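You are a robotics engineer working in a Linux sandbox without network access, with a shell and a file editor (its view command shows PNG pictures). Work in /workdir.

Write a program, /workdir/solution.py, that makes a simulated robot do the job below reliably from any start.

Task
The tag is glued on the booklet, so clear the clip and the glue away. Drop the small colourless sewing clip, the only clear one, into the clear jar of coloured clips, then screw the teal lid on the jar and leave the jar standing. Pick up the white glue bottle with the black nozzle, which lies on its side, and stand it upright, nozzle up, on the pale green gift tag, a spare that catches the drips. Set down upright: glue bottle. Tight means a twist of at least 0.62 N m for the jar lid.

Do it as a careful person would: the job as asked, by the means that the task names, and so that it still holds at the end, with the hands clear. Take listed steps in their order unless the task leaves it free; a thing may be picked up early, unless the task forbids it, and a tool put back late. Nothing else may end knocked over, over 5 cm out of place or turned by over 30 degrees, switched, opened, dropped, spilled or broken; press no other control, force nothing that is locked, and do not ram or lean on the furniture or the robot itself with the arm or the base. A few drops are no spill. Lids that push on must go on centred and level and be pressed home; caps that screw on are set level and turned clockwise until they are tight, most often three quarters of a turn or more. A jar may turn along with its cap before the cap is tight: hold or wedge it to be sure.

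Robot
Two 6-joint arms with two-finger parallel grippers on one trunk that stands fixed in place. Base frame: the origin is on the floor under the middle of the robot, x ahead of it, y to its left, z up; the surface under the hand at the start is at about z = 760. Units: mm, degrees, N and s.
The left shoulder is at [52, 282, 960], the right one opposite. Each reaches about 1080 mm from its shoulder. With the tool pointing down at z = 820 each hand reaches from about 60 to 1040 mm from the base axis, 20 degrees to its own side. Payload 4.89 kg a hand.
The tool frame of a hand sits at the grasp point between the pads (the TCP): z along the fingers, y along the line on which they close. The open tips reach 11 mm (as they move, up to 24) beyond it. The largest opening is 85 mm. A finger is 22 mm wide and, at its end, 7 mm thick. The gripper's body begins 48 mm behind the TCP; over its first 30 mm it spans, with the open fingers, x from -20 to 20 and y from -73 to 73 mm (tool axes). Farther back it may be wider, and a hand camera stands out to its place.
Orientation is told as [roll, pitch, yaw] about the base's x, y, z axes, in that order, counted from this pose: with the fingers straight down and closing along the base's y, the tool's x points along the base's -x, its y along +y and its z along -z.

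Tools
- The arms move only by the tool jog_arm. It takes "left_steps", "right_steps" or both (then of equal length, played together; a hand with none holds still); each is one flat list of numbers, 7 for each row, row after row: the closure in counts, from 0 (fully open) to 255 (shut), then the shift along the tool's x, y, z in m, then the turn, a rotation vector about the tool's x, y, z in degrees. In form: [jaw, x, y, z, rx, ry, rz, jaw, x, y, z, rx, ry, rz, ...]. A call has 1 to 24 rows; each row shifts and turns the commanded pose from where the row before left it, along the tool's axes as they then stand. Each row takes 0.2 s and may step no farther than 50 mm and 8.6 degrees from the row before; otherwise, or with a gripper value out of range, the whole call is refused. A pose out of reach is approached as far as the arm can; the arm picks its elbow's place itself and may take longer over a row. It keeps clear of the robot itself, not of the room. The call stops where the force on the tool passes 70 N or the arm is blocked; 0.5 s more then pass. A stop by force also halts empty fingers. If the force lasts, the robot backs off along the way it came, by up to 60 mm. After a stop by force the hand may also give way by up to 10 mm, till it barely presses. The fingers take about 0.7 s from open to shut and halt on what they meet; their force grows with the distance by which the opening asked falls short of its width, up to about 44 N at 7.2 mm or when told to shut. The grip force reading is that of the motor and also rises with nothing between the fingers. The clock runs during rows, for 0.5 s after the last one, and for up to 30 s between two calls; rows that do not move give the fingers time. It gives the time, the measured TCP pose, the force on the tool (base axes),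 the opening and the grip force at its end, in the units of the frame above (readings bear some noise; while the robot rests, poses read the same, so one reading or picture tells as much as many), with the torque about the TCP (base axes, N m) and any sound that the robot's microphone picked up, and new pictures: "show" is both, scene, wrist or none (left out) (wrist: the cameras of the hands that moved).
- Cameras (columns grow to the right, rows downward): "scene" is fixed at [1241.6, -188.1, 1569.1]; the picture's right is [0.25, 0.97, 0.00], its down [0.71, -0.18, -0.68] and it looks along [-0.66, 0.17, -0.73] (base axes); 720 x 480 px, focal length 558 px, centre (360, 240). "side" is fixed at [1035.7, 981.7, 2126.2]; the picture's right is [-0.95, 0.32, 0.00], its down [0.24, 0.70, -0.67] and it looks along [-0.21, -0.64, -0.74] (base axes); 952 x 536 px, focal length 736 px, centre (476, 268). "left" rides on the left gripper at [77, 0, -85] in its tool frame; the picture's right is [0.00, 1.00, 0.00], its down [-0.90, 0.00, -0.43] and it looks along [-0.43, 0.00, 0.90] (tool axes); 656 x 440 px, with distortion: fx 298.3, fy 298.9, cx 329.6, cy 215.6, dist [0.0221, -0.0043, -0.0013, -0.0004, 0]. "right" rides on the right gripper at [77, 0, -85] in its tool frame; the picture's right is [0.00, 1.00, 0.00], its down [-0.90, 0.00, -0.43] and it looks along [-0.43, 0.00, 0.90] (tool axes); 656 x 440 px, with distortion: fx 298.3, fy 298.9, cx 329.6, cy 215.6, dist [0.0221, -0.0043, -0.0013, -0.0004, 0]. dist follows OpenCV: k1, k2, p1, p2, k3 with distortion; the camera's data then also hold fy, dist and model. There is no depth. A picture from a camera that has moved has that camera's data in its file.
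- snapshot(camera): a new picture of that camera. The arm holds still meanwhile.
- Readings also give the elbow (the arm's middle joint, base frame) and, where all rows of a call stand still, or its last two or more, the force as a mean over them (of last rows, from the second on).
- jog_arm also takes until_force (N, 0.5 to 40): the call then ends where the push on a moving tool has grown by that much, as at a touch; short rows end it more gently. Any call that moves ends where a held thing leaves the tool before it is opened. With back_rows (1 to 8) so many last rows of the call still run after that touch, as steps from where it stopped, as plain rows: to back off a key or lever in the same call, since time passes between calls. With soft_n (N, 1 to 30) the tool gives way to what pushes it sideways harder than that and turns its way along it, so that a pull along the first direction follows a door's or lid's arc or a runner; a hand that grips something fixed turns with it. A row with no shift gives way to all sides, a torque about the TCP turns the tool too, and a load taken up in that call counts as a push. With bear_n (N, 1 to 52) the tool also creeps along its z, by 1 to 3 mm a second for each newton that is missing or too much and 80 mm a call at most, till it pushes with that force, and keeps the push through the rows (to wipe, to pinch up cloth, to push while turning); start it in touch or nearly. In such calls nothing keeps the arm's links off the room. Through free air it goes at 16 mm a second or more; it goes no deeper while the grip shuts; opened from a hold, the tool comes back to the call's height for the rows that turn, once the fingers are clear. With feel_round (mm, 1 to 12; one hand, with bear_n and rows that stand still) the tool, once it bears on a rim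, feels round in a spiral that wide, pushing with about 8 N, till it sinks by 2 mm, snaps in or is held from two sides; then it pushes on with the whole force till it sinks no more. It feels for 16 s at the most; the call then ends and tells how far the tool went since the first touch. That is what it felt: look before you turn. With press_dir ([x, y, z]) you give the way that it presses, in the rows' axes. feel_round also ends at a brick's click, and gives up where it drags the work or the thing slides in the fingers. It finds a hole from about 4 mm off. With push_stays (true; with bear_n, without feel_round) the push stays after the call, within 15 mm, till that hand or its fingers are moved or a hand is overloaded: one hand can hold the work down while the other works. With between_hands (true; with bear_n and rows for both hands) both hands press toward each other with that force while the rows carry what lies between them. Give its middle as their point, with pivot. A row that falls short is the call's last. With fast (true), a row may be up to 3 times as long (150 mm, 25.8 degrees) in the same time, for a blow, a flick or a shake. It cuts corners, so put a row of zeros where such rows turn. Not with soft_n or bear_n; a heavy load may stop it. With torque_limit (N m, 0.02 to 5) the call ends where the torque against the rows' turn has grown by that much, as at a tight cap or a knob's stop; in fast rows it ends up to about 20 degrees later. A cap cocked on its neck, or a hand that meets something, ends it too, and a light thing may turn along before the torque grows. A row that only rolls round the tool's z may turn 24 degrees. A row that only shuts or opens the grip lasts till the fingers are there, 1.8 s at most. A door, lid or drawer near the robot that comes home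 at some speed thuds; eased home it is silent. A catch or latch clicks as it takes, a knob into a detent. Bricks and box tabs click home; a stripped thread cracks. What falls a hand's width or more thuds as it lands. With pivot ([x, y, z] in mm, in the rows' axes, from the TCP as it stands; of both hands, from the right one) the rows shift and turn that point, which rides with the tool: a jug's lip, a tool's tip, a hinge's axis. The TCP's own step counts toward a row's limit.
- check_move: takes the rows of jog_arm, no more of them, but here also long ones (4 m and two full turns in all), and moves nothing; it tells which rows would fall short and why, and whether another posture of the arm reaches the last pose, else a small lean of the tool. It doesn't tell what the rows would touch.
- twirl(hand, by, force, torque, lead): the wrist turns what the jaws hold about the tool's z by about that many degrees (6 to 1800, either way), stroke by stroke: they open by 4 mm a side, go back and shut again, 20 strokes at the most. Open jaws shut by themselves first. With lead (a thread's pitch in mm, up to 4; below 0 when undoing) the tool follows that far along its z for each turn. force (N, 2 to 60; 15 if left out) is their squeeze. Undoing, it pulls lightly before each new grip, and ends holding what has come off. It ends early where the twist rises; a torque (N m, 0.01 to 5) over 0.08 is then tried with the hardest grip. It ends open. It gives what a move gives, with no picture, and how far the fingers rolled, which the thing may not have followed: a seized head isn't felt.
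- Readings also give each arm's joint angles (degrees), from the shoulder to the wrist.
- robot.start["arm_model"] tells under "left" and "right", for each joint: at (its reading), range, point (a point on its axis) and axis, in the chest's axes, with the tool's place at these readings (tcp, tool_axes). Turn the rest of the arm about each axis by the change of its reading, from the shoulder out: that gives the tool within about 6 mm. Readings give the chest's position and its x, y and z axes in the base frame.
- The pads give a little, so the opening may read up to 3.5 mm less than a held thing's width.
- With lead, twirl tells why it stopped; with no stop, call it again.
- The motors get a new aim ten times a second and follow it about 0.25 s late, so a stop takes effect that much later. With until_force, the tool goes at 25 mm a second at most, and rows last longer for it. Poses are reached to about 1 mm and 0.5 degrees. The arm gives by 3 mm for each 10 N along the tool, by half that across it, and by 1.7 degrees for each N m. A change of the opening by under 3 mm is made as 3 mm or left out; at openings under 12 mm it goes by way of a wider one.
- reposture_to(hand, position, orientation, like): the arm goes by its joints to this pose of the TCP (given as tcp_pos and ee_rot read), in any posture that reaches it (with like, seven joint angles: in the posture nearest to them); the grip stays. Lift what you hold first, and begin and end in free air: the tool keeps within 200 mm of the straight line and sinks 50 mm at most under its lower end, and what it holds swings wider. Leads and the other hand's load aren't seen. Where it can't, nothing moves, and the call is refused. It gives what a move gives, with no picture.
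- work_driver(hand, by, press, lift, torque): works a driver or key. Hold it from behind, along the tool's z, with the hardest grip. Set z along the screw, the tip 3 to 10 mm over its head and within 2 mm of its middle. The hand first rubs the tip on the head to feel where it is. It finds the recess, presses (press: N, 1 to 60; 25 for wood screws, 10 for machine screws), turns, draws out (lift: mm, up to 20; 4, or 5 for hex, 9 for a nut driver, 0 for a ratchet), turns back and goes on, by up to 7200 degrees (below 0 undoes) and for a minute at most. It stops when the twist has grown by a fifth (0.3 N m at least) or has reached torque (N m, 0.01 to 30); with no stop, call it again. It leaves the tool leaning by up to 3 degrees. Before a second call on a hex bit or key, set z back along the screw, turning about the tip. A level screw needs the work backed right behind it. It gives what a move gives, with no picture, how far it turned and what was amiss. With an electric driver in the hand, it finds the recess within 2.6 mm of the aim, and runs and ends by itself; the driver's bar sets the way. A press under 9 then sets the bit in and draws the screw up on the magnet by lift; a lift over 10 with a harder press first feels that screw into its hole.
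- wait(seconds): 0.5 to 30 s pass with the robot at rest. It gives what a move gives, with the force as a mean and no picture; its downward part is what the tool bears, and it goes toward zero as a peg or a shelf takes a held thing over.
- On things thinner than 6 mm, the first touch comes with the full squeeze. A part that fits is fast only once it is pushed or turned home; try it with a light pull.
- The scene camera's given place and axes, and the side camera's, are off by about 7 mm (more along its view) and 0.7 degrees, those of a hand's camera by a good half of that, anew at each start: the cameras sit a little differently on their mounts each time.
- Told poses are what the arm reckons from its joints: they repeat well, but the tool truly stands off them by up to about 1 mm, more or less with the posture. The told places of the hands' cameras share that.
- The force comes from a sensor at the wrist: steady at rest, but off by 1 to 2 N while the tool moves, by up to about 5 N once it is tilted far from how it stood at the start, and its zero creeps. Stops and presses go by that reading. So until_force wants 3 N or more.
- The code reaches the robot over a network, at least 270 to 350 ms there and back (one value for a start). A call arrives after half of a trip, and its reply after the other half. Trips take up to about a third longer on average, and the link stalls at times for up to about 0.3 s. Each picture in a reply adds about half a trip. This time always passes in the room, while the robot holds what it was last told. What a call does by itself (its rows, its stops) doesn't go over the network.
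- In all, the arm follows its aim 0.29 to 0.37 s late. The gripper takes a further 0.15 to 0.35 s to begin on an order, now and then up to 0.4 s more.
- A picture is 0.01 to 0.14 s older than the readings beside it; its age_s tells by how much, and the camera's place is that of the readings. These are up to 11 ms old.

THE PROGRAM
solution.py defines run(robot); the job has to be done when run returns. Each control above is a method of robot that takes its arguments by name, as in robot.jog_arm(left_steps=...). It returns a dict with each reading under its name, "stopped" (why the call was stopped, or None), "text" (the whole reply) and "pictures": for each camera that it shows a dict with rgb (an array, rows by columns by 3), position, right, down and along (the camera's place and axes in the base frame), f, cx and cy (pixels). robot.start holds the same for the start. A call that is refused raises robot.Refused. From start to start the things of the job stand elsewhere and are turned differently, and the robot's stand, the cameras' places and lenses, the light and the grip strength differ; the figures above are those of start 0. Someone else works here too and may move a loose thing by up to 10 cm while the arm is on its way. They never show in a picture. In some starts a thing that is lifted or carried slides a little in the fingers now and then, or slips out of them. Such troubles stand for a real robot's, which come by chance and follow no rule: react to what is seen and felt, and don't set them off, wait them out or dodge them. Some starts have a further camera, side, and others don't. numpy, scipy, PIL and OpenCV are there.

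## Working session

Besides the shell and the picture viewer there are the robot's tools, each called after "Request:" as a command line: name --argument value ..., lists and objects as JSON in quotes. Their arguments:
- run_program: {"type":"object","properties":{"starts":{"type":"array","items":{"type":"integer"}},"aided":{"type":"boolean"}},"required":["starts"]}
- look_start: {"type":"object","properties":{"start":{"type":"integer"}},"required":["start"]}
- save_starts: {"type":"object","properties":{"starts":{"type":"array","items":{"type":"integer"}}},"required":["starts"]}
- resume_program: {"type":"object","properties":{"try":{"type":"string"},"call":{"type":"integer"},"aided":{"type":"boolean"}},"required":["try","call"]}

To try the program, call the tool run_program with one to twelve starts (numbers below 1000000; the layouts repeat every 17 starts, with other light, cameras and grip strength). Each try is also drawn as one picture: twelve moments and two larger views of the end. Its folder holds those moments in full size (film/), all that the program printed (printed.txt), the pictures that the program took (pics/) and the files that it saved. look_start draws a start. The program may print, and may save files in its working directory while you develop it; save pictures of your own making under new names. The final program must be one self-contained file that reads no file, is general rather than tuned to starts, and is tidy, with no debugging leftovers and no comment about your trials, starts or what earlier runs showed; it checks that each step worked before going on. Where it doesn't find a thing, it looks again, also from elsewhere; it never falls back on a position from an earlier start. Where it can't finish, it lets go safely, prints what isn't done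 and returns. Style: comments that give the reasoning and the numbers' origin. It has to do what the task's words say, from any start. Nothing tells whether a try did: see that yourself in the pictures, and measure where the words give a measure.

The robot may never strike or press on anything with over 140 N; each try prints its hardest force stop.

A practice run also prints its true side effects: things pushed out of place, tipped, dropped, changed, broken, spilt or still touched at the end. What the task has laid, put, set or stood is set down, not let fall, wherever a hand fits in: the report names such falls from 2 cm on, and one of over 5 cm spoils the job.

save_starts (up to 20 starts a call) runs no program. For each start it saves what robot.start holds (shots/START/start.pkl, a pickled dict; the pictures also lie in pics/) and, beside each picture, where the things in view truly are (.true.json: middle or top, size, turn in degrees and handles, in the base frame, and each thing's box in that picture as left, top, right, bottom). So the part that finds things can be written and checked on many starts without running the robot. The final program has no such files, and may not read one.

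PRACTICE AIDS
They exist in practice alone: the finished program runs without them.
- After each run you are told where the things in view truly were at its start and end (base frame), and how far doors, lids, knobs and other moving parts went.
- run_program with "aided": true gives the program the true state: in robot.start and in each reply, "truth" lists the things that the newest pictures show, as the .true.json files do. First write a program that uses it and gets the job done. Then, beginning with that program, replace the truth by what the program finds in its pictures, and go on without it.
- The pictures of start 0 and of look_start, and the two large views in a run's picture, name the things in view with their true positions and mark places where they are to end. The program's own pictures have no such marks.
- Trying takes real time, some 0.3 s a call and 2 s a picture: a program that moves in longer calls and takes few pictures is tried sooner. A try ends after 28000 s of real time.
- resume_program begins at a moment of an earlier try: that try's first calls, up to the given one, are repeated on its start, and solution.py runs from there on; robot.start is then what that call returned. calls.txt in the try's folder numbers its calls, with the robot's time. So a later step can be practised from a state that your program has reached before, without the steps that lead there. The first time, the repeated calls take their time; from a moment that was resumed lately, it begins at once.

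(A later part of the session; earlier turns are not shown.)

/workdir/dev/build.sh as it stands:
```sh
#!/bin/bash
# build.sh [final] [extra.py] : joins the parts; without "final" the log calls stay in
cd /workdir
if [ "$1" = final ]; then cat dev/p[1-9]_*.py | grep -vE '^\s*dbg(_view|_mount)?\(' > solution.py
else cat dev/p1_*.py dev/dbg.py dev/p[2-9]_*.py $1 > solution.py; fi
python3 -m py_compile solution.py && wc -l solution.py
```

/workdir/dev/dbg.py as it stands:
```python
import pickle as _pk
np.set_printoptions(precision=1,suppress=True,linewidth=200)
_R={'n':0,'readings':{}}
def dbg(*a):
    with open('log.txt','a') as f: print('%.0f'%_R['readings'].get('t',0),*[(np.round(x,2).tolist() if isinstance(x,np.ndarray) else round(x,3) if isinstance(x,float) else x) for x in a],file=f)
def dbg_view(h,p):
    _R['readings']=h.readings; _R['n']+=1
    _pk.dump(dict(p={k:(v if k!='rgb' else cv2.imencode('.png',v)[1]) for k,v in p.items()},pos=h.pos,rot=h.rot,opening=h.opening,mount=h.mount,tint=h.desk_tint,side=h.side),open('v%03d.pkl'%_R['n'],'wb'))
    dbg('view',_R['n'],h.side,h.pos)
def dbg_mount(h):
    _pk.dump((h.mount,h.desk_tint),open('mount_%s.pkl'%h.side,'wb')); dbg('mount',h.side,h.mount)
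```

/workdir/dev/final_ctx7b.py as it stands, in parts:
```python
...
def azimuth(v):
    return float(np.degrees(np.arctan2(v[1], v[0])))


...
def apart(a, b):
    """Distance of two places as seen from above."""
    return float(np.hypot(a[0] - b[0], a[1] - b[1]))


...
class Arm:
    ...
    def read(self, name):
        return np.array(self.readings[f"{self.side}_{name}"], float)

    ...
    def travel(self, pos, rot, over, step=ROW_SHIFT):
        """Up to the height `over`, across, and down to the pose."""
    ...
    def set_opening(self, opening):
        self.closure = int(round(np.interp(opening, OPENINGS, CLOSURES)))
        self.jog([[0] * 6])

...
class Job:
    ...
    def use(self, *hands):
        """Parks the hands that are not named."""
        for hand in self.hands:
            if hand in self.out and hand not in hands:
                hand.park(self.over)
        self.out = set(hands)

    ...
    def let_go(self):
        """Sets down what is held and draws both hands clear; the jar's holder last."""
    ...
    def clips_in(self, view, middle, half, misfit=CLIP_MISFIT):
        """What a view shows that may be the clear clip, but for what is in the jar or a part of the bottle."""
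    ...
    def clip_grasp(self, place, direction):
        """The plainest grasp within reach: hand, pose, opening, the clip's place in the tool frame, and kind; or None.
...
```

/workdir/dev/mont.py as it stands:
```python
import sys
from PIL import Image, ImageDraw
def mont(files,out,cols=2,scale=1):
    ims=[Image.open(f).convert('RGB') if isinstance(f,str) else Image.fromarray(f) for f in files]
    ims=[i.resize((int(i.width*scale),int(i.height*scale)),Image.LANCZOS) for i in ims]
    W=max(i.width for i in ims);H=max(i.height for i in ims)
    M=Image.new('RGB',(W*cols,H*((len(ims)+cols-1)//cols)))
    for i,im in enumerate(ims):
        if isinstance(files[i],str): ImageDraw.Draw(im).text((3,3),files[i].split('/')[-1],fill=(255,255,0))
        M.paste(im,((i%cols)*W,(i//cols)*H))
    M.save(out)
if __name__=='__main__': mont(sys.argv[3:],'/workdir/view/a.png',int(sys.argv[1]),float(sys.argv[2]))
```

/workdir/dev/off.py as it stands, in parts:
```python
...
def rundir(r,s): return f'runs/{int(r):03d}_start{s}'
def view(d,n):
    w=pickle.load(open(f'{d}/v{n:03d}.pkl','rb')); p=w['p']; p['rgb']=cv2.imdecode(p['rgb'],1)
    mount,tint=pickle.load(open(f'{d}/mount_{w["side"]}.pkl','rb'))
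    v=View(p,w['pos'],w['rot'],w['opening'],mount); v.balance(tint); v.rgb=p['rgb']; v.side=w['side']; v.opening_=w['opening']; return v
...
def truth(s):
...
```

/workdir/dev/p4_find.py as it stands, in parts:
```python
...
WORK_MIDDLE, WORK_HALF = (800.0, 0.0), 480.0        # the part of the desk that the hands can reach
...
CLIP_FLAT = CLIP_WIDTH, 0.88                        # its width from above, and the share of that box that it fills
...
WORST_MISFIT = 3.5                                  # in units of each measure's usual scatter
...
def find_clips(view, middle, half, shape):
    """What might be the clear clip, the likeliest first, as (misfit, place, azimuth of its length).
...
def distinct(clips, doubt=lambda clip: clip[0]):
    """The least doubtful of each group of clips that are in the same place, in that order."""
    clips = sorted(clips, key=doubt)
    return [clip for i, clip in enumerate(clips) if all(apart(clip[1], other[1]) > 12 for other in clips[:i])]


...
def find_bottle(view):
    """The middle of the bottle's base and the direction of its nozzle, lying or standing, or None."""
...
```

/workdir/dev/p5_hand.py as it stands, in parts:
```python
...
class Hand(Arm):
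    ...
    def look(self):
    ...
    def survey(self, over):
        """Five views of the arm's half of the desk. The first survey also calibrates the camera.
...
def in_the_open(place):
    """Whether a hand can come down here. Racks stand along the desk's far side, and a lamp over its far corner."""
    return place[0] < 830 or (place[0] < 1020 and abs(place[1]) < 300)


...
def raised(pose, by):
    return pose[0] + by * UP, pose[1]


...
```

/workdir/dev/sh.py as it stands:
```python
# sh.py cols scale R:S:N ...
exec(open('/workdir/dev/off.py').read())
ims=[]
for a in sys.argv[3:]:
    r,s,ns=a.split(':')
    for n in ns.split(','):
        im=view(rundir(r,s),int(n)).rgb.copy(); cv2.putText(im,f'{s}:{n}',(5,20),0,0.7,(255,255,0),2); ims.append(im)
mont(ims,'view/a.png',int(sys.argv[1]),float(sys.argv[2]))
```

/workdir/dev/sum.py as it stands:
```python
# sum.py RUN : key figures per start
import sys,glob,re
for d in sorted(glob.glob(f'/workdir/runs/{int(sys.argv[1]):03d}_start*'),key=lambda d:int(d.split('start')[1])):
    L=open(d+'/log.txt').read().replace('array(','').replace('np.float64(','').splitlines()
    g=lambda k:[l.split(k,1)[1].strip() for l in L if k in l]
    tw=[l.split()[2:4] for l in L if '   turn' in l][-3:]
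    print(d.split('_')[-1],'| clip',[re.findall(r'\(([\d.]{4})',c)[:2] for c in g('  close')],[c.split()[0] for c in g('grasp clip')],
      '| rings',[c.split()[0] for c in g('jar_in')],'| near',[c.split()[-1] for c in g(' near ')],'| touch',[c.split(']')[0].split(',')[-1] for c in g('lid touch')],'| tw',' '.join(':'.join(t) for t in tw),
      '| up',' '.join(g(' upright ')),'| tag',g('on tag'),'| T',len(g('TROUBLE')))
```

Request:
run_program --starts '[83,90,91,92,93,94,95,96,97,98]'

```text
start 83: the program ran to its end; ended at 466 s after 261 calls; force stops 0; side effects: none; picture: runs/046_start83/film.png
truly, at the start (base frame, mm): sewing clip middle [920.0, 171.0, 765.0], turned -110.0 degrees; clip jar middle [800.0, 30.0, 793.0], turned -90.0 degrees; glue bottle middle [1001.0, 14.0, 782.0], turned 146.0 degrees; plain gift tag middle [731.0, -302.0, 760.0], turned 51.0 degrees; jar lid middle [800.0, 160.0, 766.0], turned -90.0 degrees; tag end middle [752.0, -319.0, 760.0], turned to 0.0 degrees (shut 0.0, open 80.0)
truly, at the end (base frame, mm): sewing clip middle [783.0, 26.0, 777.0], turned -175.0 degrees; clip jar middle [800.0, 30.0, 793.0], turned -89.0 degrees; glue bottle middle [738.0, -309.0, 835.0], turned 180.0 degrees; plain gift tag middle [731.0, -302.0, 760.0], turned 51.0 degrees
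truly, parts that move: tag end turns from 0 (shut) to 80 (open) degrees: 0 at the start, 0 to 0.1 on the way, 0 at the end; clip jaw turns from 0 (shut) to 32 (open) degrees: -0 at the start, -0 to -0 on the way, -0 at the end; clip jaw turns from 0 (shut) to 32 (open) degrees: -0 at the start, -0 to -0 on the way, -0 at the end; clip jaw turns from 0 (shut) to 32 (open) degrees: -0 at the start, -0 to -0 on the way, -0 at the end; clip jaw turns from 0 (shut) to 32 (open) degrees: -0 at the start, -0 to -0 on the way, -0 at the end; clip jaw turns from 0 (shut) to 32 (open) degrees: 2 at the start, 2 to 2 on the way, 2 at the end; tin lid turns from 0 (shut) to 115 (open) degrees: -0 at the start, -0 to -0 on the way, -0 at the end; clip jaw turns from 0 (shut) to 32 (open) degrees: -0 at the start, -0 to -0 on the way, -0 at the end
An attempt to drop the clear clip into the jar was broken off: the fingers shut to 0 mm, which is not the clip.
An attempt to stand the glue bottle on the green tag was broken off: the right arm was stopped in row 17 (right hand): the held thing left the tool; the commanded pose is now the measured one.
Done.

start 90: the program ran to its end; ended at 388 s after 216 calls; force stops 0; side effects: none; picture: runs/046_start90/film.png
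truly, at the start (base frame, mm): sewing clip middle [875.0, 169.0, 765.0], turned -66.0 degrees; clip jar middle [700.0, 80.0, 793.0], turned -90.0 degrees; glue bottle middle [901.0, 64.0, 782.0], turned 146.0 degrees; plain gift tag middle [648.0, -372.0, 760.0], turned -98.0 degrees; jar lid middle [700.0, 210.0, 766.0], turned -90.0 degrees; sewing clip middle [702.0, 79.0, 789.0], turned -90.0 degrees; clip jaw middle [699.0, 77.0, 789.0], turned to -0.0 degrees (shut 0.0, open 32.0); sewing clip middle [700.0, 88.0, 779.0], turned 0.0 degrees; clip jaw middle [702.0, 85.0, 779.0], turned to -0.0 degrees (shut 0.0, open 32.0); sewing clip middle [700.0, 75.0, 779.0], turned 0.0 degrees; clip jaw middle [702.0, 72.0, 779.0], turned to -0.0 degrees (shut 0.0, open 32.0); sewing clip middle [689.0, 80.0, 769.0], turned -90.0 degrees; clip jaw middle [687.0, 78.0, 769.0], turned to -0.0 degrees (shut 0.0, open 32.0); clip jaw middle [701.0, 82.0, 769.0], turned to -0.0 degrees (shut 0.0, open 32.0); sewing clip middle [714.0, 80.0, 769.0], turned -90.0 degrees; clip jaw middle [712.0, 78.0, 769.0], turned to -0.0 degrees (shut 0.0, open 32.0)
truly, at the end (base frame, mm): sewing clip middle [700.0, 85.0, 797.0], turned 47.0 degrees; clip jar middle [700.0, 80.0, 793.0], turned -90.0 degrees; glue bottle middle [638.0, -373.0, 835.0], turned 150.0 degrees; plain gift tag middle [648.0, -372.0, 760.0], turned -98.0 degrees
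truly, parts that move: clip jaw turns from 0 (shut) to 32 (open) degrees: -0 at the start, -0 to -0 on the way, -0 at the end; clip jaw turns from 0 (shut) to 32 (open) degrees: -0 at the start, -0 to -0 on the way, -0 at the end; clip jaw turns from 0 (shut) to 32 (open) degrees: -0 at the start, -0 to -0 on the way, -0 at the end; clip jaw turns from 0 (shut) to 32 (open) degrees: -0 at the start, -0 to -0 on the way, -0 at the end; clip jaw turns from 0 (shut) to 32 (open) degrees: -0 at the start, -0 to -0 on the way, -0 at the end; clip jaw turns from 0 (shut) to 32 (open) degrees: -0 at the start, -0 to -0 on the way, -0 at the end; clip jaw turns from 0 (shut) to 32 (open) degrees: -0 at the start, -0 to -0 on the way, -0 at the end; clip jaw turns from 0 (shut) to 32 (open) degrees: 2 at the start, 2 to 2.1 on the way, 2.1 at the end
Done.

start 91: the program ran to its end; ended at 436 s after 238 calls; force stops 0; side effects: none; picture: runs/046_start91/film.png
truly, at the start (base frame, mm): sewing clip middle [846.0, 102.0, 765.0], turned 72.0 degrees; clip jar middle [750.0, -20.0, 793.0], turned -90.0 degrees; glue bottle middle [951.0, -36.0, 782.0], turned 146.0 degrees; plain gift tag middle [613.0, -11.0, 760.0], turned -29.0 degrees; jar lid middle [750.0, 110.0, 766.0], turned -90.0 degrees; plain gift tag middle [860.0, 412.0, 760.0], turned 38.0 degrees; tag end middle [876.0, 390.0, 760.0], turned to 0.0 degrees (shut 0.0, open 80.0); clip jaw middle [847.0, 104.0, 767.0], turned to -0.0 degrees (shut 0.0, open 32.0); sewing clip middle [750.0, -12.0, 779.0], turned 0.0 degrees; sewing clip middle [752.0, -22.0, 789.0], turned -90.0 degrees; clip jaw middle [749.0, -24.0, 789.0], turned to -0.0 degrees (shut 0.0, open 32.0); tin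 lid middle [951.0, 192.0, 774.0], turned to -0.0 degrees (shut 0.0, open 115.0); clip jaw middle [752.0, -15.0, 779.0], turned to -0.0 degrees (shut 0.0, open 32.0); tag end middle [600.0, -34.0, 760.0], turned to 0.0 degrees (shut 0.0, open 80.0); garden photo middle [955.0, 335.0, 760.0], turned -109.0 degrees; sewing clip middle [750.0, -25.0, 779.0], turned 0.0 degrees
truly, at the end (base frame, mm): sewing clip middle [741.0, -35.0, 769.0], turned 174.0 degrees; clip jar middle [751.0, -20.0, 793.0], turned -90.0 degrees; glue bottle middle [608.0, -21.0, 835.0], turned 150.0 degrees; plain gift tag middle [613.0, -11.0, 760.0], turned -29.0 degrees
truly, parts that move: tag end turns from 0 (shut) to 80 (open) degrees: 0 at the start, 0 to 0 on the way, 0 at the end; clip jaw turns from 0 (shut) to 32 (open) degrees: -0 at the start, -0 to -0 on the way, -0 at the end; clip jaw turns from 0 (shut) to 32 (open) degrees: -0 at the start, -0 to -0 on the way, -0 at the end; tin lid turns from 0 (shut) to 115 (open) degrees: -0 at the start, -0 to -0 on the way, -0 at the end; clip jaw turns from 0 (shut) to 32 (open) degrees: -0 at the start, -0 to -0 on the way, -0 at the end; tag end turns from 0 (shut) to 80 (open) degrees: 0 at the start, 0 to 0 on the way, 0 at the end; tag end turns from 0 (shut) to 80 (open) degrees: 0 at the start, 0 to 0.2 on the way, 0 at the end; clip jaw turns from 0 (shut) to 32 (open) degrees: -0 at the start, -0 to -0 on the way, -0 at the end
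An attempt to drop the clear clip into the jar was broken off: the fingers shut to 0 mm, which is not the clip.
Done.

start 92: the program ran to its end; ended at 387 s after 212 calls; force stops 0; side effects: none; picture: runs/046_start92/film.png
truly, at the start (base frame, mm): sewing clip middle [917.0, -86.0, 765.0], turned -5.0 degrees; clip jar middle [750.0, 30.0, 793.0], turned -90.0 degrees; glue bottle middle [951.0, 14.0, 782.0], turned 146.0 degrees; plain gift tag middle [624.0, -316.0, 760.0], turned 12.0 degrees; tag end middle [630.0, -342.0, 760.0], turned to 0.0 degrees (shut 0.0, open 80.0); jar lid middle [750.0, 160.0, 766.0], turned -90.0 degrees; clip jaw middle [749.0, 26.0, 789.0], turned to -0.0 degrees (shut 0.0, open 32.0); sewing clip middle [752.0, 28.0, 789.0], turned -90.0 degrees; sewing clip middle [750.0, 38.0, 779.0], turned 0.0 degrees; clip jaw middle [752.0, 22.0, 779.0], turned to -0.0 degrees (shut 0.0, open 32.0); sewing clip middle [750.0, 25.0, 779.0], turned 0.0 degrees; clip jaw middle [752.0, 35.0, 779.0], turned to -0.0 degrees (shut 0.0, open 32.0); clip jaw middle [737.0, 28.0, 769.0], turned to -0.0 degrees (shut 0.0, open 32.0); sewing clip middle [739.0, 30.0, 769.0], turned -90.0 degrees; clip jaw middle [751.0, 32.0, 769.0], turned to -0.0 degrees (shut 0.0, open 32.0); clip jaw middle [762.0, 28.0, 769.0], turned to -0.0 degrees (shut 0.0, open 32.0)
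truly, at the end (base frame, mm): sewing clip middle [769.0, 30.0, 769.0], turned 87.0 degrees; clip jar middle [751.0, 30.0, 793.0], turned -89.0 degrees; glue bottle middle [626.0, -325.0, 835.0], turned 150.0 degrees; plain gift tag middle [624.0, -316.0, 760.0], turned 12.0 degrees
truly, parts that move: tag end turns from 0 (shut) to 80 (open) degrees: 0 at the start, -0.1 to 0 on the way, 0 at the end; clip jaw turns from 0 (shut) to 32 (open) degrees: -0 at the start, -0 to -0 on the way, -0 at the end; clip jaw turns from 0 (shut) to 32 (open) degrees: -0 at the start, -0 to -0 on the way, -0 at the end; clip jaw turns from 0 (shut) to 32 (open) degrees: -0 at the start, -0 to -0 on the way, -0 at the end; clip jaw turns from 0 (shut) to 32 (open) degrees: -0 at the start, -0 to -0 on the way, -0 at the end; clip jaw turns from 0 (shut) to 32 (open) degrees: -0 at the start, -0 to -0 on the way, -0 at the end; clip jaw turns from 0 (shut) to 32 (open) degrees: -0 at the start, -0 to -0 on the way, -0 at the end; clip jaw turns from 0 (shut) to 32 (open) degrees: 2 at the start, 2 to 2.1 on the way, 2.1 at the end
Done.

start 93: the program ran to its end; ended at 391 s after 212 calls; force stops 0; side effects: none; picture: runs/046_start93/film.png
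truly, at the start (base frame, mm): sewing clip middle [866.0, 163.0, 765.0], turned 31.0 degrees; clip jar middle [700.0, 30.0, 793.0], turned -90.0 degrees; glue bottle middle [901.0, 14.0, 782.0], turned 146.0 degrees; plain gift tag middle [635.0, -296.0, 760.0], turned 159.0 degrees; tag end middle [645.0, -271.0, 760.0], turned to 0.0 degrees (shut 0.0, open 80.0); jar lid middle [700.0, 160.0, 766.0], turned -90.0 degrees; clip jaw middle [699.0, 26.0, 789.0], turned to -0.0 degrees (shut 0.0, open 32.0); sewing clip middle [702.0, 28.0, 789.0], turned -90.0 degrees; clip jaw middle [702.0, 22.0, 779.0], turned to -0.0 degrees (shut 0.0, open 32.0); sewing clip middle [700.0, 25.0, 779.0], turned 0.0 degrees; clip jaw middle [687.0, 28.0, 769.0], turned to -0.0 degrees (shut 0.0, open 32.0); clip jaw middle [702.0, 35.0, 779.0], turned to -0.0 degrees (shut 0.0, open 32.0); sewing clip middle [700.0, 38.0, 779.0], turned 0.0 degrees; sewing clip middle [689.0, 30.0, 769.0], turned -90.0 degrees; sewing clip middle [714.0, 30.0, 769.0], turned -90.0 degrees; plain gift tag middle [810.0, 462.0, 760.0], turned 38.0 degrees
truly, at the end (base frame, mm): sewing clip middle [700.0, 30.0, 797.0], turned 2.0 degrees; clip jar middle [699.0, 30.0, 793.0], turned -89.0 degrees; glue bottle middle [639.0, -289.0, 835.0], turned 150.0 degrees; plain gift tag middle [635.0, -296.0, 760.0], turned 159.0 degrees
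truly, parts that move: tag end turns from 0 (shut) to 80 (open) degrees: 0 at the start, 0 to 0.2 on the way, 0 at the end; clip jaw turns from 0 (shut) to 32 (open) degrees: -0 at the start, -0 to -0 on the way, -0 at the end; clip jaw turns from 0 (shut) to 32 (open) degrees: -0 at the start, -0 to -0 on the way, -0 at the end; clip jaw turns from 0 (shut) to 32 (open) degrees: -0 at the start, -0 to -0 on the way, -0 at the end; clip jaw turns from 0 (shut) to 32 (open) degrees: -0 at the start, -0 to -0 on the way, -0 at the end; clip jaw turns from 0 (shut) to 32 (open) degrees: -0 at the start, -0 to -0 on the way, -0 at the end; tin lid turns from 0 (shut) to 115 (open) degrees: -0 at the start, -0 to -0 on the way, -0 at the end; clip jaw turns from 0 (shut) to 32 (open) degrees: 2 at the start, 2 to 2 on the way, 2 at the end
Done.

start 94: the program ran to its end; ended at 429 s after 236 calls; force stops 0; side effects: none; picture: runs/046_start94/film.png
truly, at the start (base frame, mm): sewing clip middle [904.0, 140.0, 765.0], turned -155.0 degrees; clip jar middle [750.0, 30.0, 793.0], turned -90.0 degrees; glue bottle middle [951.0, 14.0, 782.0], turned 146.0 degrees; plain gift tag middle [602.0, -14.0, 760.0], turned 109.0 degrees; jar lid middle [750.0, 160.0, 766.0], turned -90.0 degrees; sewing clip middle [750.0, 38.0, 779.0], turned 0.0 degrees; clip jaw middle [749.0, 26.0, 789.0], turned to -0.0 degrees (shut 0.0, open 32.0); sewing clip middle [752.0, 28.0, 789.0], turned -90.0 degrees; tag end middle [628.0, -5.0, 760.0], turned to 0.0 degrees (shut 0.0, open 80.0); clip jaw middle [752.0, 35.0, 779.0], turned to -0.0 degrees (shut 0.0, open 32.0); sewing clip middle [750.0, 25.0, 779.0], turned 0.0 degrees; clip jaw middle [737.0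, 28.0, 769.0], turned to -0.0 degrees (shut 0.0, open 32.0); sewing clip middle [739.0, 30.0, 769.0], turned -90.0 degrees; clip jaw middle [752.0, 22.0, 779.0], turned to -0.0 degrees (shut 0.0, open 32.0)
truly, at the end (base frame, mm): sewing clip middle [733.0, 29.0, 778.0], turned -169.0 degrees; clip jar middle [750.0, 30.0, 793.0], turned -89.0 degrees; glue bottle middle [610.0, -12.0, 835.0], turned 150.0 degrees; plain gift tag middle [602.0, -14.0, 760.0], turned 109.0 degrees
truly, parts that move: clip jaw turns from 0 (shut) to 32 (open) degrees: -0 at the start, -0 to -0 on the way, -0 at the end; tag end turns from 0 (shut) to 80 (open) degrees: 0 at the start, 0 to 0.2 on the way, 0 at the end; clip jaw turns from 0 (shut) to 32 (open) degrees: -0 at the start, -0 to -0 on the way, -0 at the end; clip jaw turns from 0 (shut) to 32 (open) degrees: -0 at the start, -0 to -0 on the way, -0 at the end; clip jaw turns from 0 (shut) to 32 (open) degrees: -0 at the start, -0 to -0 on the way, -0 at the end; clip jaw turns from 0 (shut) to 32 (open) degrees: -0 at the start, -0 to -0 on the way, -0 at the end; tin lid turns from 0 (shut) to 115 (open) degrees: -0 at the start, -0 to -0 on the way, -0 at the end; clip jaw turns from 0 (shut) to 32 (open) degrees: 2 at the start, 1.7 to 2 on the way, 1.7 at the end
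An attempt to drop the clear clip into the jar was broken off: the fingers shut to 0 mm, which is not the clip.
Done.

start 95: the program ran to its end; ended at 379 s after 212 calls; force stops 0; side effects: none; picture: runs/046_start95/film.png
truly, at the start (base frame, mm): sewing clip middle [863.0, 113.0, 765.0], turned -33.0 degrees; clip jar middle [750.0, 80.0, 793.0], turned -90.0 degrees; glue bottle middle [951.0, 64.0, 782.0], turned 146.0 degrees; plain gift tag middle [618.0, -7.0, 760.0], turned -71.0 degrees; tag end middle [592.0, -16.0, 760.0], turned to 0.0 degrees (shut 0.0, open 80.0); jar lid middle [750.0, 210.0, 766.0], turned -90.0 degrees; clip jaw middle [749.0, 76.0, 789.0], turned to -0.0 degrees (shut 0.0, open 32.0); sewing clip middle [752.0, 78.0, 789.0], turned -90.0 degrees; clip jaw middle [752.0, 72.0, 779.0], turned to -0.0 degrees (shut 0.0, open 32.0); sewing clip middle [750.0, 75.0, 779.0], turned 0.0 degrees; clip jaw middle [737.0, 78.0, 769.0], turned to -0.0 degrees (shut 0.0, open 32.0); sewing clip middle [739.0, 80.0, 769.0], turned -90.0 degrees; clip jaw middle [752.0, 85.0, 779.0], turned to -0.0 degrees (shut 0.0, open 32.0); sewing clip middle [750.0, 88.0, 779.0], turned 0.0 degrees; clip jaw middle [751.0, 82.0, 769.0], turned to -0.0 degrees (shut 0.0, open 32.0); clip jaw middle [762.0, 78.0, 769.0], turned to -0.0 degrees (shut 0.0, open 32.0)
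truly, at the end (base frame, mm): sewing clip middle [741.0, 94.0, 790.0], turned 72.0 degrees; clip jar middle [750.0, 80.0, 793.0], turned -90.0 degrees; glue bottle middle [610.0, -11.0, 835.0], turned 150.0 degrees; plain gift tag middle [618.0, -7.0, 760.0], turned -71.0 degrees
truly, parts that move: tag end turns from 0 (shut) to 80 (open) degrees: 0 at the start, 0 to 0.2 on the way, 0 at the end; clip jaw turns from 0 (shut) to 32 (open) degrees: -0 at the start, -0 to -0 on the way, -0 at the end; clip jaw turns from 0 (shut) to 32 (open) degrees: -0 at the start, -0 to -0 on the way, -0 at the end; clip jaw turns from 0 (shut) to 32 (open) degrees: -0 at the start, -0 to -0 on the way, -0 at the end; clip jaw turns from 0 (shut) to 32 (open) degrees: -0 at the start, -0 to -0 on the way, -0 at the end; clip jaw turns from 0 (shut) to 32 (open) degrees: -0 at the start, -0 to -0 on the way, -0 at the end; clip jaw turns from 0 (shut) to 32 (open) degrees: -0 at the start, -0 to -0 on the way, -0 at the end; clip jaw turns from 0 (shut) to 32 (open) degrees: -0 at the start, -0 to -0 on the way, -0 at the end
Done.

start 96: the program ran to its end; ended at 474 s after 257 calls; force stops 0; side effects: none; picture: runs/046_start96/film.png
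truly, at the start (base frame, mm): sewing clip middle [862.0, 205.0, 765.0], turned -73.0 degrees; clip jar middle [750.0, 30.0, 793.0], turned -90.0 degrees; glue bottle middle [951.0, 14.0, 782.0], turned 146.0 degrees; plain gift tag middle [571.0, -294.0, 760.0], turned 47.0 degrees; tag end middle [591.0, -312.0, 760.0], turned to 0.0 degrees (shut 0.0, open 80.0); jar lid middle [750.0, 160.0, 766.0], turned -90.0 degrees; clip jaw middle [749.0, 26.0, 789.0], turned to -0.0 degrees (shut 0.0, open 32.0); plain gift tag middle [860.0, 462.0, 760.0], turned 38.0 degrees; clip jaw middle [863.0, 203.0, 767.0], turned to -0.0 degrees (shut 0.0, open 32.0); sewing clip middle [752.0, 28.0, 789.0], turned -90.0 degrees; clip jaw middle [752.0, 22.0, 779.0], turned to -0.0 degrees (shut 0.0, open 32.0); sewing clip middle [750.0, 25.0, 779.0], turned 0.0 degrees; tag end middle [876.0, 440.0, 760.0], turned to 0.0 degrees (shut 0.0, open 80.0); clip jaw middle [737.0, 28.0, 769.0], turned to -0.0 degrees (shut 0.0, open 32.0); clip jaw middle [752.0, 35.0, 779.0], turned to -0.0 degrees (shut 0.0, open 32.0); sewing clip middle [739.0, 30.0, 769.0], turned -90.0 degrees
truly, at the end (base frame, mm): sewing clip middle [741.0, 31.0, 787.0], turned -3.0 degrees; clip jar middle [751.0, 30.0, 793.0], turned -90.0 degrees; glue bottle middle [577.0, -302.0, 835.0], turned 150.0 degrees; plain gift tag middle [571.0, -294.0, 760.0], turned 47.0 degrees
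truly, parts that move: tag end turns from 0 (shut) to 80 (open) degrees: 0 at the start, 0 to 0 on the way, 0 at the end; clip jaw turns from 0 (shut) to 32 (open) degrees: -0 at the start, -0 to -0 on the way, -0 at the end; clip jaw turns from 0 (shut) to 32 (open) degrees: -0 at the start, -0 to -0 on the way, -0 at the end; clip jaw turns from 0 (shut) to 32 (open) degrees: -0 at the start, -0 to -0 on the way, -0 at the end; tag end turns from 0 (shut) to 80 (open) degrees: 0 at the start, 0 to 0 on the way, 0 at the end; clip jaw turns from 0 (shut) to 32 (open) degrees: -0 at the start, -0 to -0 on the way, -0 at the end; clip jaw turns from 0 (shut) to 32 (open) degrees: -0 at the start, -0 to -0 on the way, -0 at the end; clip jaw turns from 0 (shut) to 32 (open) degrees: -0 at the start, -0 to -0 on the way, -0 at the end
An attempt to drop the clear clip into the jar was broken off: the fingers shut to 0 mm, which is not the clip.
An attempt to stand the glue bottle on the green tag was broken off: the right arm was stopped in row 7 (right hand): the held thing left the tool; the commanded pose is now the measured one.
Done.

start 97: the program ran to its end; ended at 393 s after 212 calls; force stops 0; side effects: none; picture: runs/046_start97/film.png
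truly, at the start (base frame, mm): sewing clip middle [871.0, 45.0, 765.0], turned -96.0 degrees; clip jar middle [750.0, 30.0, 793.0], turned -90.0 degrees; glue bottle middle [951.0, 14.0, 782.0], turned 146.0 degrees; plain gift tag middle [589.0, -91.0, 760.0], turned -4.0 degrees; tag end middle [587.0, -118.0, 760.0], turned to 0.0 degrees (shut 0.0, open 80.0); pear card middle [925.0, -218.0, 776.0], turned 23.0 degrees; offcut card middle [929.0, -271.0, 760.0], turned 19.0 degrees; ruler middle [966.0, -321.0, 762.0], turned -33.0 degrees; bone folder middle [936.0, -161.0, 765.0], turned -174.0 degrees; rubber stamp middle [850.0, -560.0, 792.0], turned -80.0 degrees; clip jaw middle [749.0, 26.0, 789.0], turned to -0.0 degrees (shut 0.0, open 32.0); sewing clip middle [752.0, 28.0, 789.0], turned -90.0 degrees; clip jaw middle [752.0, 22.0, 779.0], turned to -0.0 degrees (shut 0.0, open 32.0); sewing clip middle [750.0, 25.0, 779.0], turned 0.0 degrees; clip jaw middle [737.0, 28.0, 769.0], turned to -0.0 degrees (shut 0.0, open 32.0); clip jaw middle [752.0, 35.0, 779.0], turned to -0.0 degrees (shut 0.0, open 32.0)
truly, at the end (base frame, mm): sewing clip middle [748.0, 12.0, 777.0], turned -65.0 degrees; clip jar middle [751.0, 30.0, 793.0], turned -89.0 degrees; glue bottle middle [585.0, -103.0, 835.0], turned 150.0 degrees; plain gift tag middle [589.0, -91.0, 760.0], turned -4.0 degrees
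truly, parts that move: tag end turns from 0 (shut) to 80 (open) degrees: 0 at the start, 0 to 0.2 on the way, 0 at the end; clip jaw turns from 0 (shut) to 32 (open) degrees: -0 at the start, -0 to -0 on the way, -0 at the end; clip jaw turns from 0 (shut) to 32 (open) degrees: -0 at the start, -0 to -0 on the way, -0 at the end; clip jaw turns from 0 (shut) to 32 (open) degrees: -0 at the start, -0 to -0 on the way, -0 at the end; clip jaw turns from 0 (shut) to 32 (open) degrees: -0 at the start, -0 to -0 on the way, -0 at the end; clip jaw turns from 0 (shut) to 32 (open) degrees: -0 at the start, -0 to -0 on the way, -0 at the end; clip jaw turns from 0 (shut) to 32 (open) degrees: -0 at the start, -0 to -0 on the way, -0 at the end; clip jaw turns from 0 (shut) to 32 (open) degrees: -0 at the start, -0 to -0 on the way, -0 at the end
Done.

start 98: the program ran to its end; ended at 383 s after 212 calls; force stops 0; side effects: none; picture: runs/046_start98/film.png
truly, at the start (base frame, mm): sewing clip middle [911.0, 171.0, 765.0], turned -132.0 degrees; clip jar middle [800.0, 30.0, 793.0], turned -90.0 degrees; glue bottle middle [1001.0, 14.0, 782.0], turned 146.0 degrees; plain gift tag middle [774.0, -271.0, 760.0], turned 157.0 degrees; jar lid middle [800.0, 160.0, 766.0], turned -90.0 degrees; clip jaw middle [799.0, 26.0, 789.0], turned to -0.0 degrees (shut 0.0, open 32.0); clip jaw middle [802.0, 35.0, 779.0], turned to -0.0 degrees (shut 0.0, open 32.0); clip jaw middle [802.0, 22.0, 779.0], turned to -0.0 degrees (shut 0.0, open 32.0); clip jaw middle [910.0, 169.0, 767.0], turned to -0.0 degrees (shut 0.0, open 32.0)
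truly, at the end (base frame, mm): sewing clip middle [792.0, 12.0, 778.0], turned 157.0 degrees; clip jar middle [800.0, 30.0, 793.0], turned -89.0 degrees; glue bottle middle [776.0, -264.0, 835.0], turned 150.0 degrees; plain gift tag middle [774.0, -271.0, 760.0], turned 157.0 degrees
truly, parts that move: clip jaw turns from 0 (shut) to 32 (open) degrees: -0 at the start, -0 to -0 on the way, -0 at the end; clip jaw turns from 0 (shut) to 32 (open) degrees: -0 at the start, -0 to -0 on the way, -0 at the end; clip jaw turns from 0 (shut) to 32 (open) degrees: -0 at the start, -0 to -0 on the way, -0 at the end; clip jaw turns from 0 (shut) to 32 (open) degrees: -0 at the start, -0 to -0 on the way, -0 at the end; clip jaw turns from 0 (shut) to 32 (open) degrees: 2 at the start, 2 to 2 on the way, 2 at the end; tin lid turns from 0 (shut) to 115 (open) degrees: -0 at the start, -0 to -0 on the way, -0 at the end; tag end turns from 0 (shut) to 80 (open) degrees: -0 at the start, -0.1 to -0 on the way, 0 at the end; booklet cover turns from 0 (shut) to 178 (open) degrees: -0 at the start, -0 to -0 on the way, -0 at the end
Done.
```

```bash
cd /workdir && python3 dev/sum.py 46 | cut -c1-330; cat > /tmp/t.py <<'E'
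exec(open('/workdir/dev/off.py').read())
for s in (83,90,91,92,93,94,95,96,97,98):
    d=rundir(46,s); T=truth(s); out=[]
    for n in (5,10):
        v=view(d,n); b=find_bottle(v)
        cl=[(round(c[0],1),(c[1][:2]-T['clip jar']['centre'][:2]).round().tolist()) for c in find_clips(v,WORK_MIDDLE,WORK_HALF,CLIP_FLAT) if in_the_open(c[1])]
        out.append((None if b is None else (round(apart(b[0]+73*b[1],T['glue bottle']['centre'])),round(azimuth(b[1]))),cl))
    print(s,out)
E
python3 /tmp/t.py; python3 dev/sh.py 2 0.8 46:98:5,10
```

```text
start83 | clip [['0.91'], ['0.58'], ['0.69']] ['0.0', '9.9'] | rings ['0.126', '0.1', '0.106', '0.02'] | near ['1.0', '1.0'] | touch [' -2.44'] | tw 259:0.7 261:0.77 263:0.85 | up [0.5, -8.75, 1.5] 0.653 0.756 [-0.75, 5.25, 0.25] 0.598 0.648 | tag ['[21, 29] 1.0 0.0'] | T 2
start90 | clip [['0.83']] ['10.1'] | rings ['0.129', '0.094', '0.115', '0.02'] | near ['1.0', '1.0'] | touch [' -3.53'] | tw 264:0.73 266:0.8 268:0.86 | up [0.5, -4.25, 3.0] 0.661 0.841 [0.0, 6.5, 1.25] 0.545 0.756 | tag ['[22, 29] 1.0 0.0'] | T 0
start91 | clip [['0.68'], ['0.54'], ['0.87']] ['0.0', '10.0'] | rings ['0.11', '0.101', '0.109', '0.02'] | near ['0.96', '1.0'] | touch [' -2.5'] | tw 260:0.71 262:0.78 264:0.87 | up [1.75, -4.75, 0.25] 0.563 0.798 [-0.5, 5.5, 0.5] 0.461 0.627 | tag ['[20, 29] 1.0 0.0'] | T 1
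start92 | clip [['0.86']] ['10.0'] | rings ['0.125', '0.075', '0.104', '0.027'] | near ['0.914', '1.0'] | touch [' -1.49'] | tw 260:0.69 263:0.79 265:0.88 | up [0.5, -3.5, 0.0] 0.611 0.904 [-1.0, 4.25, 2.25] 0.505 0.754 | tag ['[19, 29] 1.0 0.0'] | T 0
start93 | clip [['0.75']] ['10.0'] | rings ['0.123', '0.084', '0.114', '0.022'] | near ['0.958', '1.0'] | touch [' -1.95'] | tw 260:0.6 263:0.75 265:0.83 | up [-0.5, -3.75, 0.0] 0.725 0.933 [-0.75, 4.5, 2.0] 0.601 0.679 | tag ['[19, 29] 1.0 0.0'] | T 0
start94 | clip [['0.64'], ['0.91'], ['0.91']] ['0.0', '9.9'] | rings ['0.128', '0.086', '0.113', '0.017'] | near ['0.937', '1.0'] | touch [' -1.06'] | tw 260:0.65 263:0.75 265:0.82 | up [-0.5, -4.25, 0.25] 0.612 0.799 [0.0, 4.75, -1.0] 0.496 0.627 | tag ['[22, 29] 1.0 0.0'] | T 1
start95 | clip [['0.67']] ['10.0'] | rings ['0.124', '0.093', '0.093', '0.02'] | near ['0.933', '1.0'] | touch [' -1.1'] | tw 261:0.57 265:0.74 267:0.84 | up [1.0, -4.0, 0.5] 0.649 0.834 [-0.75, 4.5, 0.5] 0.552 0.666 | tag ['[23, 29] 1.0 0.0'] | T 0
start96 | clip [['0.62'], ['0.74'], ['0.54']] ['0.0', '10.0'] | rings ['0.123', '0.074', '0.101', '0.017'] | near ['0.926', '1.0'] | touch [' -1.6'] | tw 260:0.71 262:0.8 264:0.88 | up [0.0, -3.75, 2.25] 0.595 0.856 [-0.75, 4.25, 4.0] 0.526 0.682 | tag ['[22, 29] 1.0 0.0'] | T 2
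start97 | clip [['1.11']] ['10.1'] | rings ['0.131', '0.097', '0.116', '0.023'] | near ['0.938', '1.0'] | touch [' -1.38'] | tw 260:0.7 262:0.79 264:0.88 | up [0.25, -5.5, 1.0] 0.675 0.865 [1.0, 7.0, 1.5] 0.535 0.718 | tag ['[21, 29] 1.0 0.0'] | T 0
start98 | clip [['0.83']] ['9.9'] | rings ['0.124', '0.098', '0.109', '0.022'] | near ['0.948', '1.0'] | touch [' -2.07'] | tw 260:0.71 262:0.8 264:0.9 | up [-0.25, -4.75, 0.0] 0.767 0.913 [0.5, 5.5, 1.75] 0.609 0.703 | tag ['[20, 29] 1.0 0.0'] | T 0
83 [((5, 54), [(1.0, [120.0, 141.0]), (2.7, [149.0, -225.0])]), ((2, 55), [(1.2, [121.0, 141.0])])]
90 [((3, 55), [(0.8, [175.0, 88.0]), (3.0, [231.0, 215.0])]), ((1, 55), [(1.8, [175.0, 90.0]), (3.3, [189.0, -303.0])])]
91 [((5, 54), [(0.5, [96.0, 121.0]), (2.5, [152.0, -224.0]), (3.3, [242.0, -154.0])]), ((3, 55), [(1.0, [95.0, 119.0]), (2.2, [152.0, -226.0]), (3.1, [242.0, -155.0])])]
92 [((4, 55), [(1.1, [165.0, -116.0]), (2.4, [150.0, -225.0]), (3.0, [242.0, -154.0]), (3.2, [231.0, 215.0])]), ((1, 56), [(0.9, [165.0, -116.0]), (3.3, [186.0, -291.0])])]
93 [((2, 55), [(0.6, [166.0, 133.0])]), ((2, 56), [(1.7, [165.0, 132.0]), (3.3, [244.0, -155.0])])]
94 [((3, 54), [(0.7, [154.0, 111.0]), (2.9, [241.0, -153.0])]), ((1, 56), [(1.5, [154.0, 109.0]), (2.5, [150.0, -226.0]), (3.0, [189.0, -292.0]), (3.4, [241.0, -154.0])])]
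95 [((4, 55), [(0.9, [114.0, 32.0])]), ((0, 56), [(1.6, [113.0, 34.0]), (3.0, [189.0, -287.0])])]
96 [((4, 54), [(1.0, [111.0, 175.0]), (2.2, [150.0, -224.0]), (3.1, [242.0, -154.0]), (3.3, [200.0, 188.0])]), ((1, 55), [(1.7, [111.0, 176.0]), (2.9, [188.0, -293.0]), (3.4, [242.0, -155.0])])]
97 [((4, 55), [(0.7, [120.0, 15.0]), (2.6, [150.0, -225.0]), (3.1, [241.0, -154.0])]), ((2, 55), [(0.8, [121.0, 15.0]), (3.3, [188.0, -289.0])])]
98 [((4, 55), [(1.0, [111.0, 142.0]), (2.1, [151.0, -224.0])]), ((2, 55), [(1.5, [112.0, 140.0]), (2.7, [152.0, -226.0]), (3.3, [114.0, -82.0])])]
```

View /workdir/view/a.png

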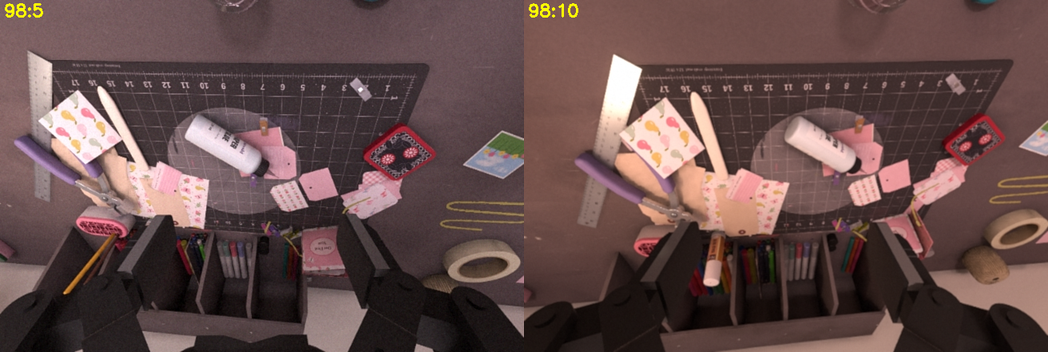

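```bash
cd /workdir && cat > dev/falsec.py <<'E'

# ---- practice only: hovers over every false clip candidate of a survey
def run(robot):
    class R:
        Refused=robot.Refused
        def __getattr__(s,k): return getattr(robot,k)
    r=R(); r.start=dict(robot.start); r.start['pictures']={k:robot.snapshot(camera=k)['pictures'][k] for k in('left','right')}
    job=Job(r); job.survey()
    allc=distinct([c for v in job.first_views for c in job.clips_in(v,WORK_MIDDLE,WORK_HALF,WORST_MISFIT)])
    print([(round(c[0],1),(c[1]-job.jar)[:2].round().tolist()) for c in job.clips])
    for m,place,direction in allc[:9]:
        g=job.clip_grasp(place,direction)
        if g is None: print('unreachable',(place-job.jar)[:2].round()); continue
        hand,pose=g[:2]; job.use(hand); hand.set_opening(60); hand.travel(*raised(pose,55),job.over)
        v=hand.look()
        print(_R['n'],round(m,1),(place-job.jar)[:2].round(),'->',[(round(c[0],1),(c[1]-job.jar)[:2].round().tolist()) for c in job.clips_in(v,place,130,3.0)])
    job.let_go()
E
dev/build.sh dev/falsec.py
```

```text
1744 solution.py
```

Request:
resume_program --try "046_start96" --call 1

```text
start 96: the program ran to its end; ended at 164 s after 74 calls; force stops 0; side effects: none; picture: runs/047_start96/film.png
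truly, at the start (base frame, mm): sewing clip middle [862.0, 205.0, 765.0], turned -73.0 degrees; clip jar middle [750.0, 30.0, 793.0], turned -90.0 degrees; glue bottle middle [951.0, 14.0, 782.0], turned 146.0 degrees; plain gift tag middle [571.0, -294.0, 760.0], turned 47.0 degrees; tag end middle [591.0, -312.0, 760.0], turned to 0.0 degrees (shut 0.0, open 80.0); jar lid middle [750.0, 160.0, 766.0], turned -90.0 degrees; clip jaw middle [749.0, 26.0, 789.0], turned to -0.0 degrees (shut 0.0, open 32.0); plain gift tag middle [860.0, 462.0, 760.0], turned 38.0 degrees; clip jaw middle [863.0, 203.0, 767.0], turned to -0.0 degrees (shut 0.0, open 32.0); sewing clip middle [752.0, 28.0, 789.0], turned -90.0 degrees; clip jaw middle [752.0, 22.0, 779.0], turned to -0.0 degrees (shut 0.0, open 32.0); sewing clip middle [750.0, 25.0, 779.0], turned 0.0 degrees; tag end middle [876.0, 440.0, 760.0], turned to 0.0 degrees (shut 0.0, open 80.0); clip jaw middle [737.0, 28.0, 769.0], turned to -0.0 degrees (shut 0.0, open 32.0); clip jaw middle [752.0, 35.0, 779.0], turned to -0.0 degrees (shut 0.0, open 32.0); sewing clip middle [739.0, 30.0, 769.0], turned -90.0 degrees
truly, at the end (base frame, mm): sewing clip middle [862.0, 205.0, 765.0], turned -73.0 degrees; clip jar middle [750.0, 30.0, 793.0], turned -90.0 degrees; glue bottle middle [951.0, 14.0, 782.0], turned 146.0 degrees; plain gift tag middle [571.0, -294.0, 760.0], turned 47.0 degrees
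truly, parts that move: tag end turns from 0 (shut) to 80 (open) degrees: 0 at the start, 0 to 0 on the way, 0 at the end; clip jaw turns from 0 (shut) to 32 (open) degrees: -0 at the start, -0 to -0 on the way, -0 at the end; clip jaw turns from 0 (shut) to 32 (open) degrees: -0 at the start, -0 to -0 on the way, -0 at the end; clip jaw turns from 0 (shut) to 32 (open) degrees: -0 at the start, -0 to -0 on the way, -0 at the end; tag end turns from 0 (shut) to 80 (open) degrees: 0 at the start, 0 to 0 on the way, 0 at the end; clip jaw turns from 0 (shut) to 32 (open) degrees: -0 at the start, -0 to -0 on the way, -0 at the end; clip jaw turns from 0 (shut) to 32 (open) degrees: -0 at the start, -0 to -0 on the way, -0 at the end; clip jaw turns from 0 (shut) to 32 (open) degrees: -0 at the start, -0 to -0 on the way, -0 at the end
[(0.7, [112.0, 175.0]), (2.5, [151.0, -226.0]), (2.7, [188.0, -293.0]), (3.3, [242.0, -154.0])]
11 0.7 [112. 175.] -> [(0.7, [112.0, 176.0])]
12 2.5 [ 151. -226.] -> []
13 2.7 [ 188. -293.] -> [(2.4, [187.0, -267.0])]
14 3.3 [ 242. -154.] -> []
15 3.5 [204. 187.] -> []
```

Request:
resume_program --try "046_start91" --call 1

```text
start 91: the program ran to its end; ended at 165 s after 78 calls; force stops 0; side effects: none; picture: runs/048_start91/film.png
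truly, at the start (base frame, mm): sewing clip middle [846.0, 102.0, 765.0], turned 72.0 degrees; clip jar middle [750.0, -20.0, 793.0], turned -90.0 degrees; glue bottle middle [951.0, -36.0, 782.0], turned 146.0 degrees; plain gift tag middle [613.0, -11.0, 760.0], turned -29.0 degrees; jar lid middle [750.0, 110.0, 766.0], turned -90.0 degrees; plain gift tag middle [860.0, 412.0, 760.0], turned 38.0 degrees; tag end middle [876.0, 390.0, 760.0], turned to 0.0 degrees (shut 0.0, open 80.0); clip jaw middle [847.0, 104.0, 767.0], turned to -0.0 degrees (shut 0.0, open 32.0); sewing clip middle [750.0, -12.0, 779.0], turned 0.0 degrees; sewing clip middle [752.0, -22.0, 789.0], turned -90.0 degrees; clip jaw middle [749.0, -24.0, 789.0], turned to -0.0 degrees (shut 0.0, open 32.0); tin lid middle [951.0, 192.0, 774.0], turned to -0.0 degrees (shut 0.0, open 115.0); clip jaw middle [752.0, -15.0, 779.0], turned to -0.0 degrees (shut 0.0, open 32.0); tag end middle [600.0, -34.0, 760.0], turned to 0.0 degrees (shut 0.0, open 80.0); garden photo middle [955.0, 335.0, 760.0], turned -109.0 degrees; sewing clip middle [750.0, -25.0, 779.0], turned 0.0 degrees
truly, at the end (base frame, mm): sewing clip middle [846.0, 102.0, 765.0], turned 72.0 degrees; clip jar middle [750.0, -20.0, 793.0], turned -90.0 degrees; glue bottle middle [951.0, -36.0, 782.0], turned 146.0 degrees; plain gift tag middle [613.0, -11.0, 760.0], turned -29.0 degrees
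truly, parts that move: tag end turns from 0 (shut) to 80 (open) degrees: 0 at the start, 0 to 0 on the way, 0 at the end; clip jaw turns from 0 (shut) to 32 (open) degrees: -0 at the start, -0 to -0 on the way, -0 at the end; clip jaw turns from 0 (shut) to 32 (open) degrees: -0 at the start, -0 to -0 on the way, -0 at the end; tin lid turns from 0 (shut) to 115 (open) degrees: -0 at the start, -0 to -0 on the way, -0 at the end; clip jaw turns from 0 (shut) to 32 (open) degrees: -0 at the start, -0 to -0 on the way, -0 at the end; tag end turns from 0 (shut) to 80 (open) degrees: 0 at the start, 0 to 0 on the way, 0 at the end; tag end turns from 0 (shut) to 80 (open) degrees: 0 at the start, 0 to 0 on the way, -0 at the end; clip jaw turns from 0 (shut) to 32 (open) degrees: -0 at the start, -0 to -0 on the way, -0 at the end
[(0.5, [95.0, 122.0]), (2.5, [150.0, -226.0]), (2.1, [192.0, -31.0]), (3.2, [242.0, -153.0])]
11 0.5 [ 95. 122.] -> [(0.7, [96.0, 121.0])]
12 2.5 [ 150. -226.] -> []
13 3.2 [ 242. -153.] -> []
14 3.4 [107. -84.] -> []
15 3.4 [ 97. -94.] -> []
16 3.5 [ 110. -108.] -> []
```

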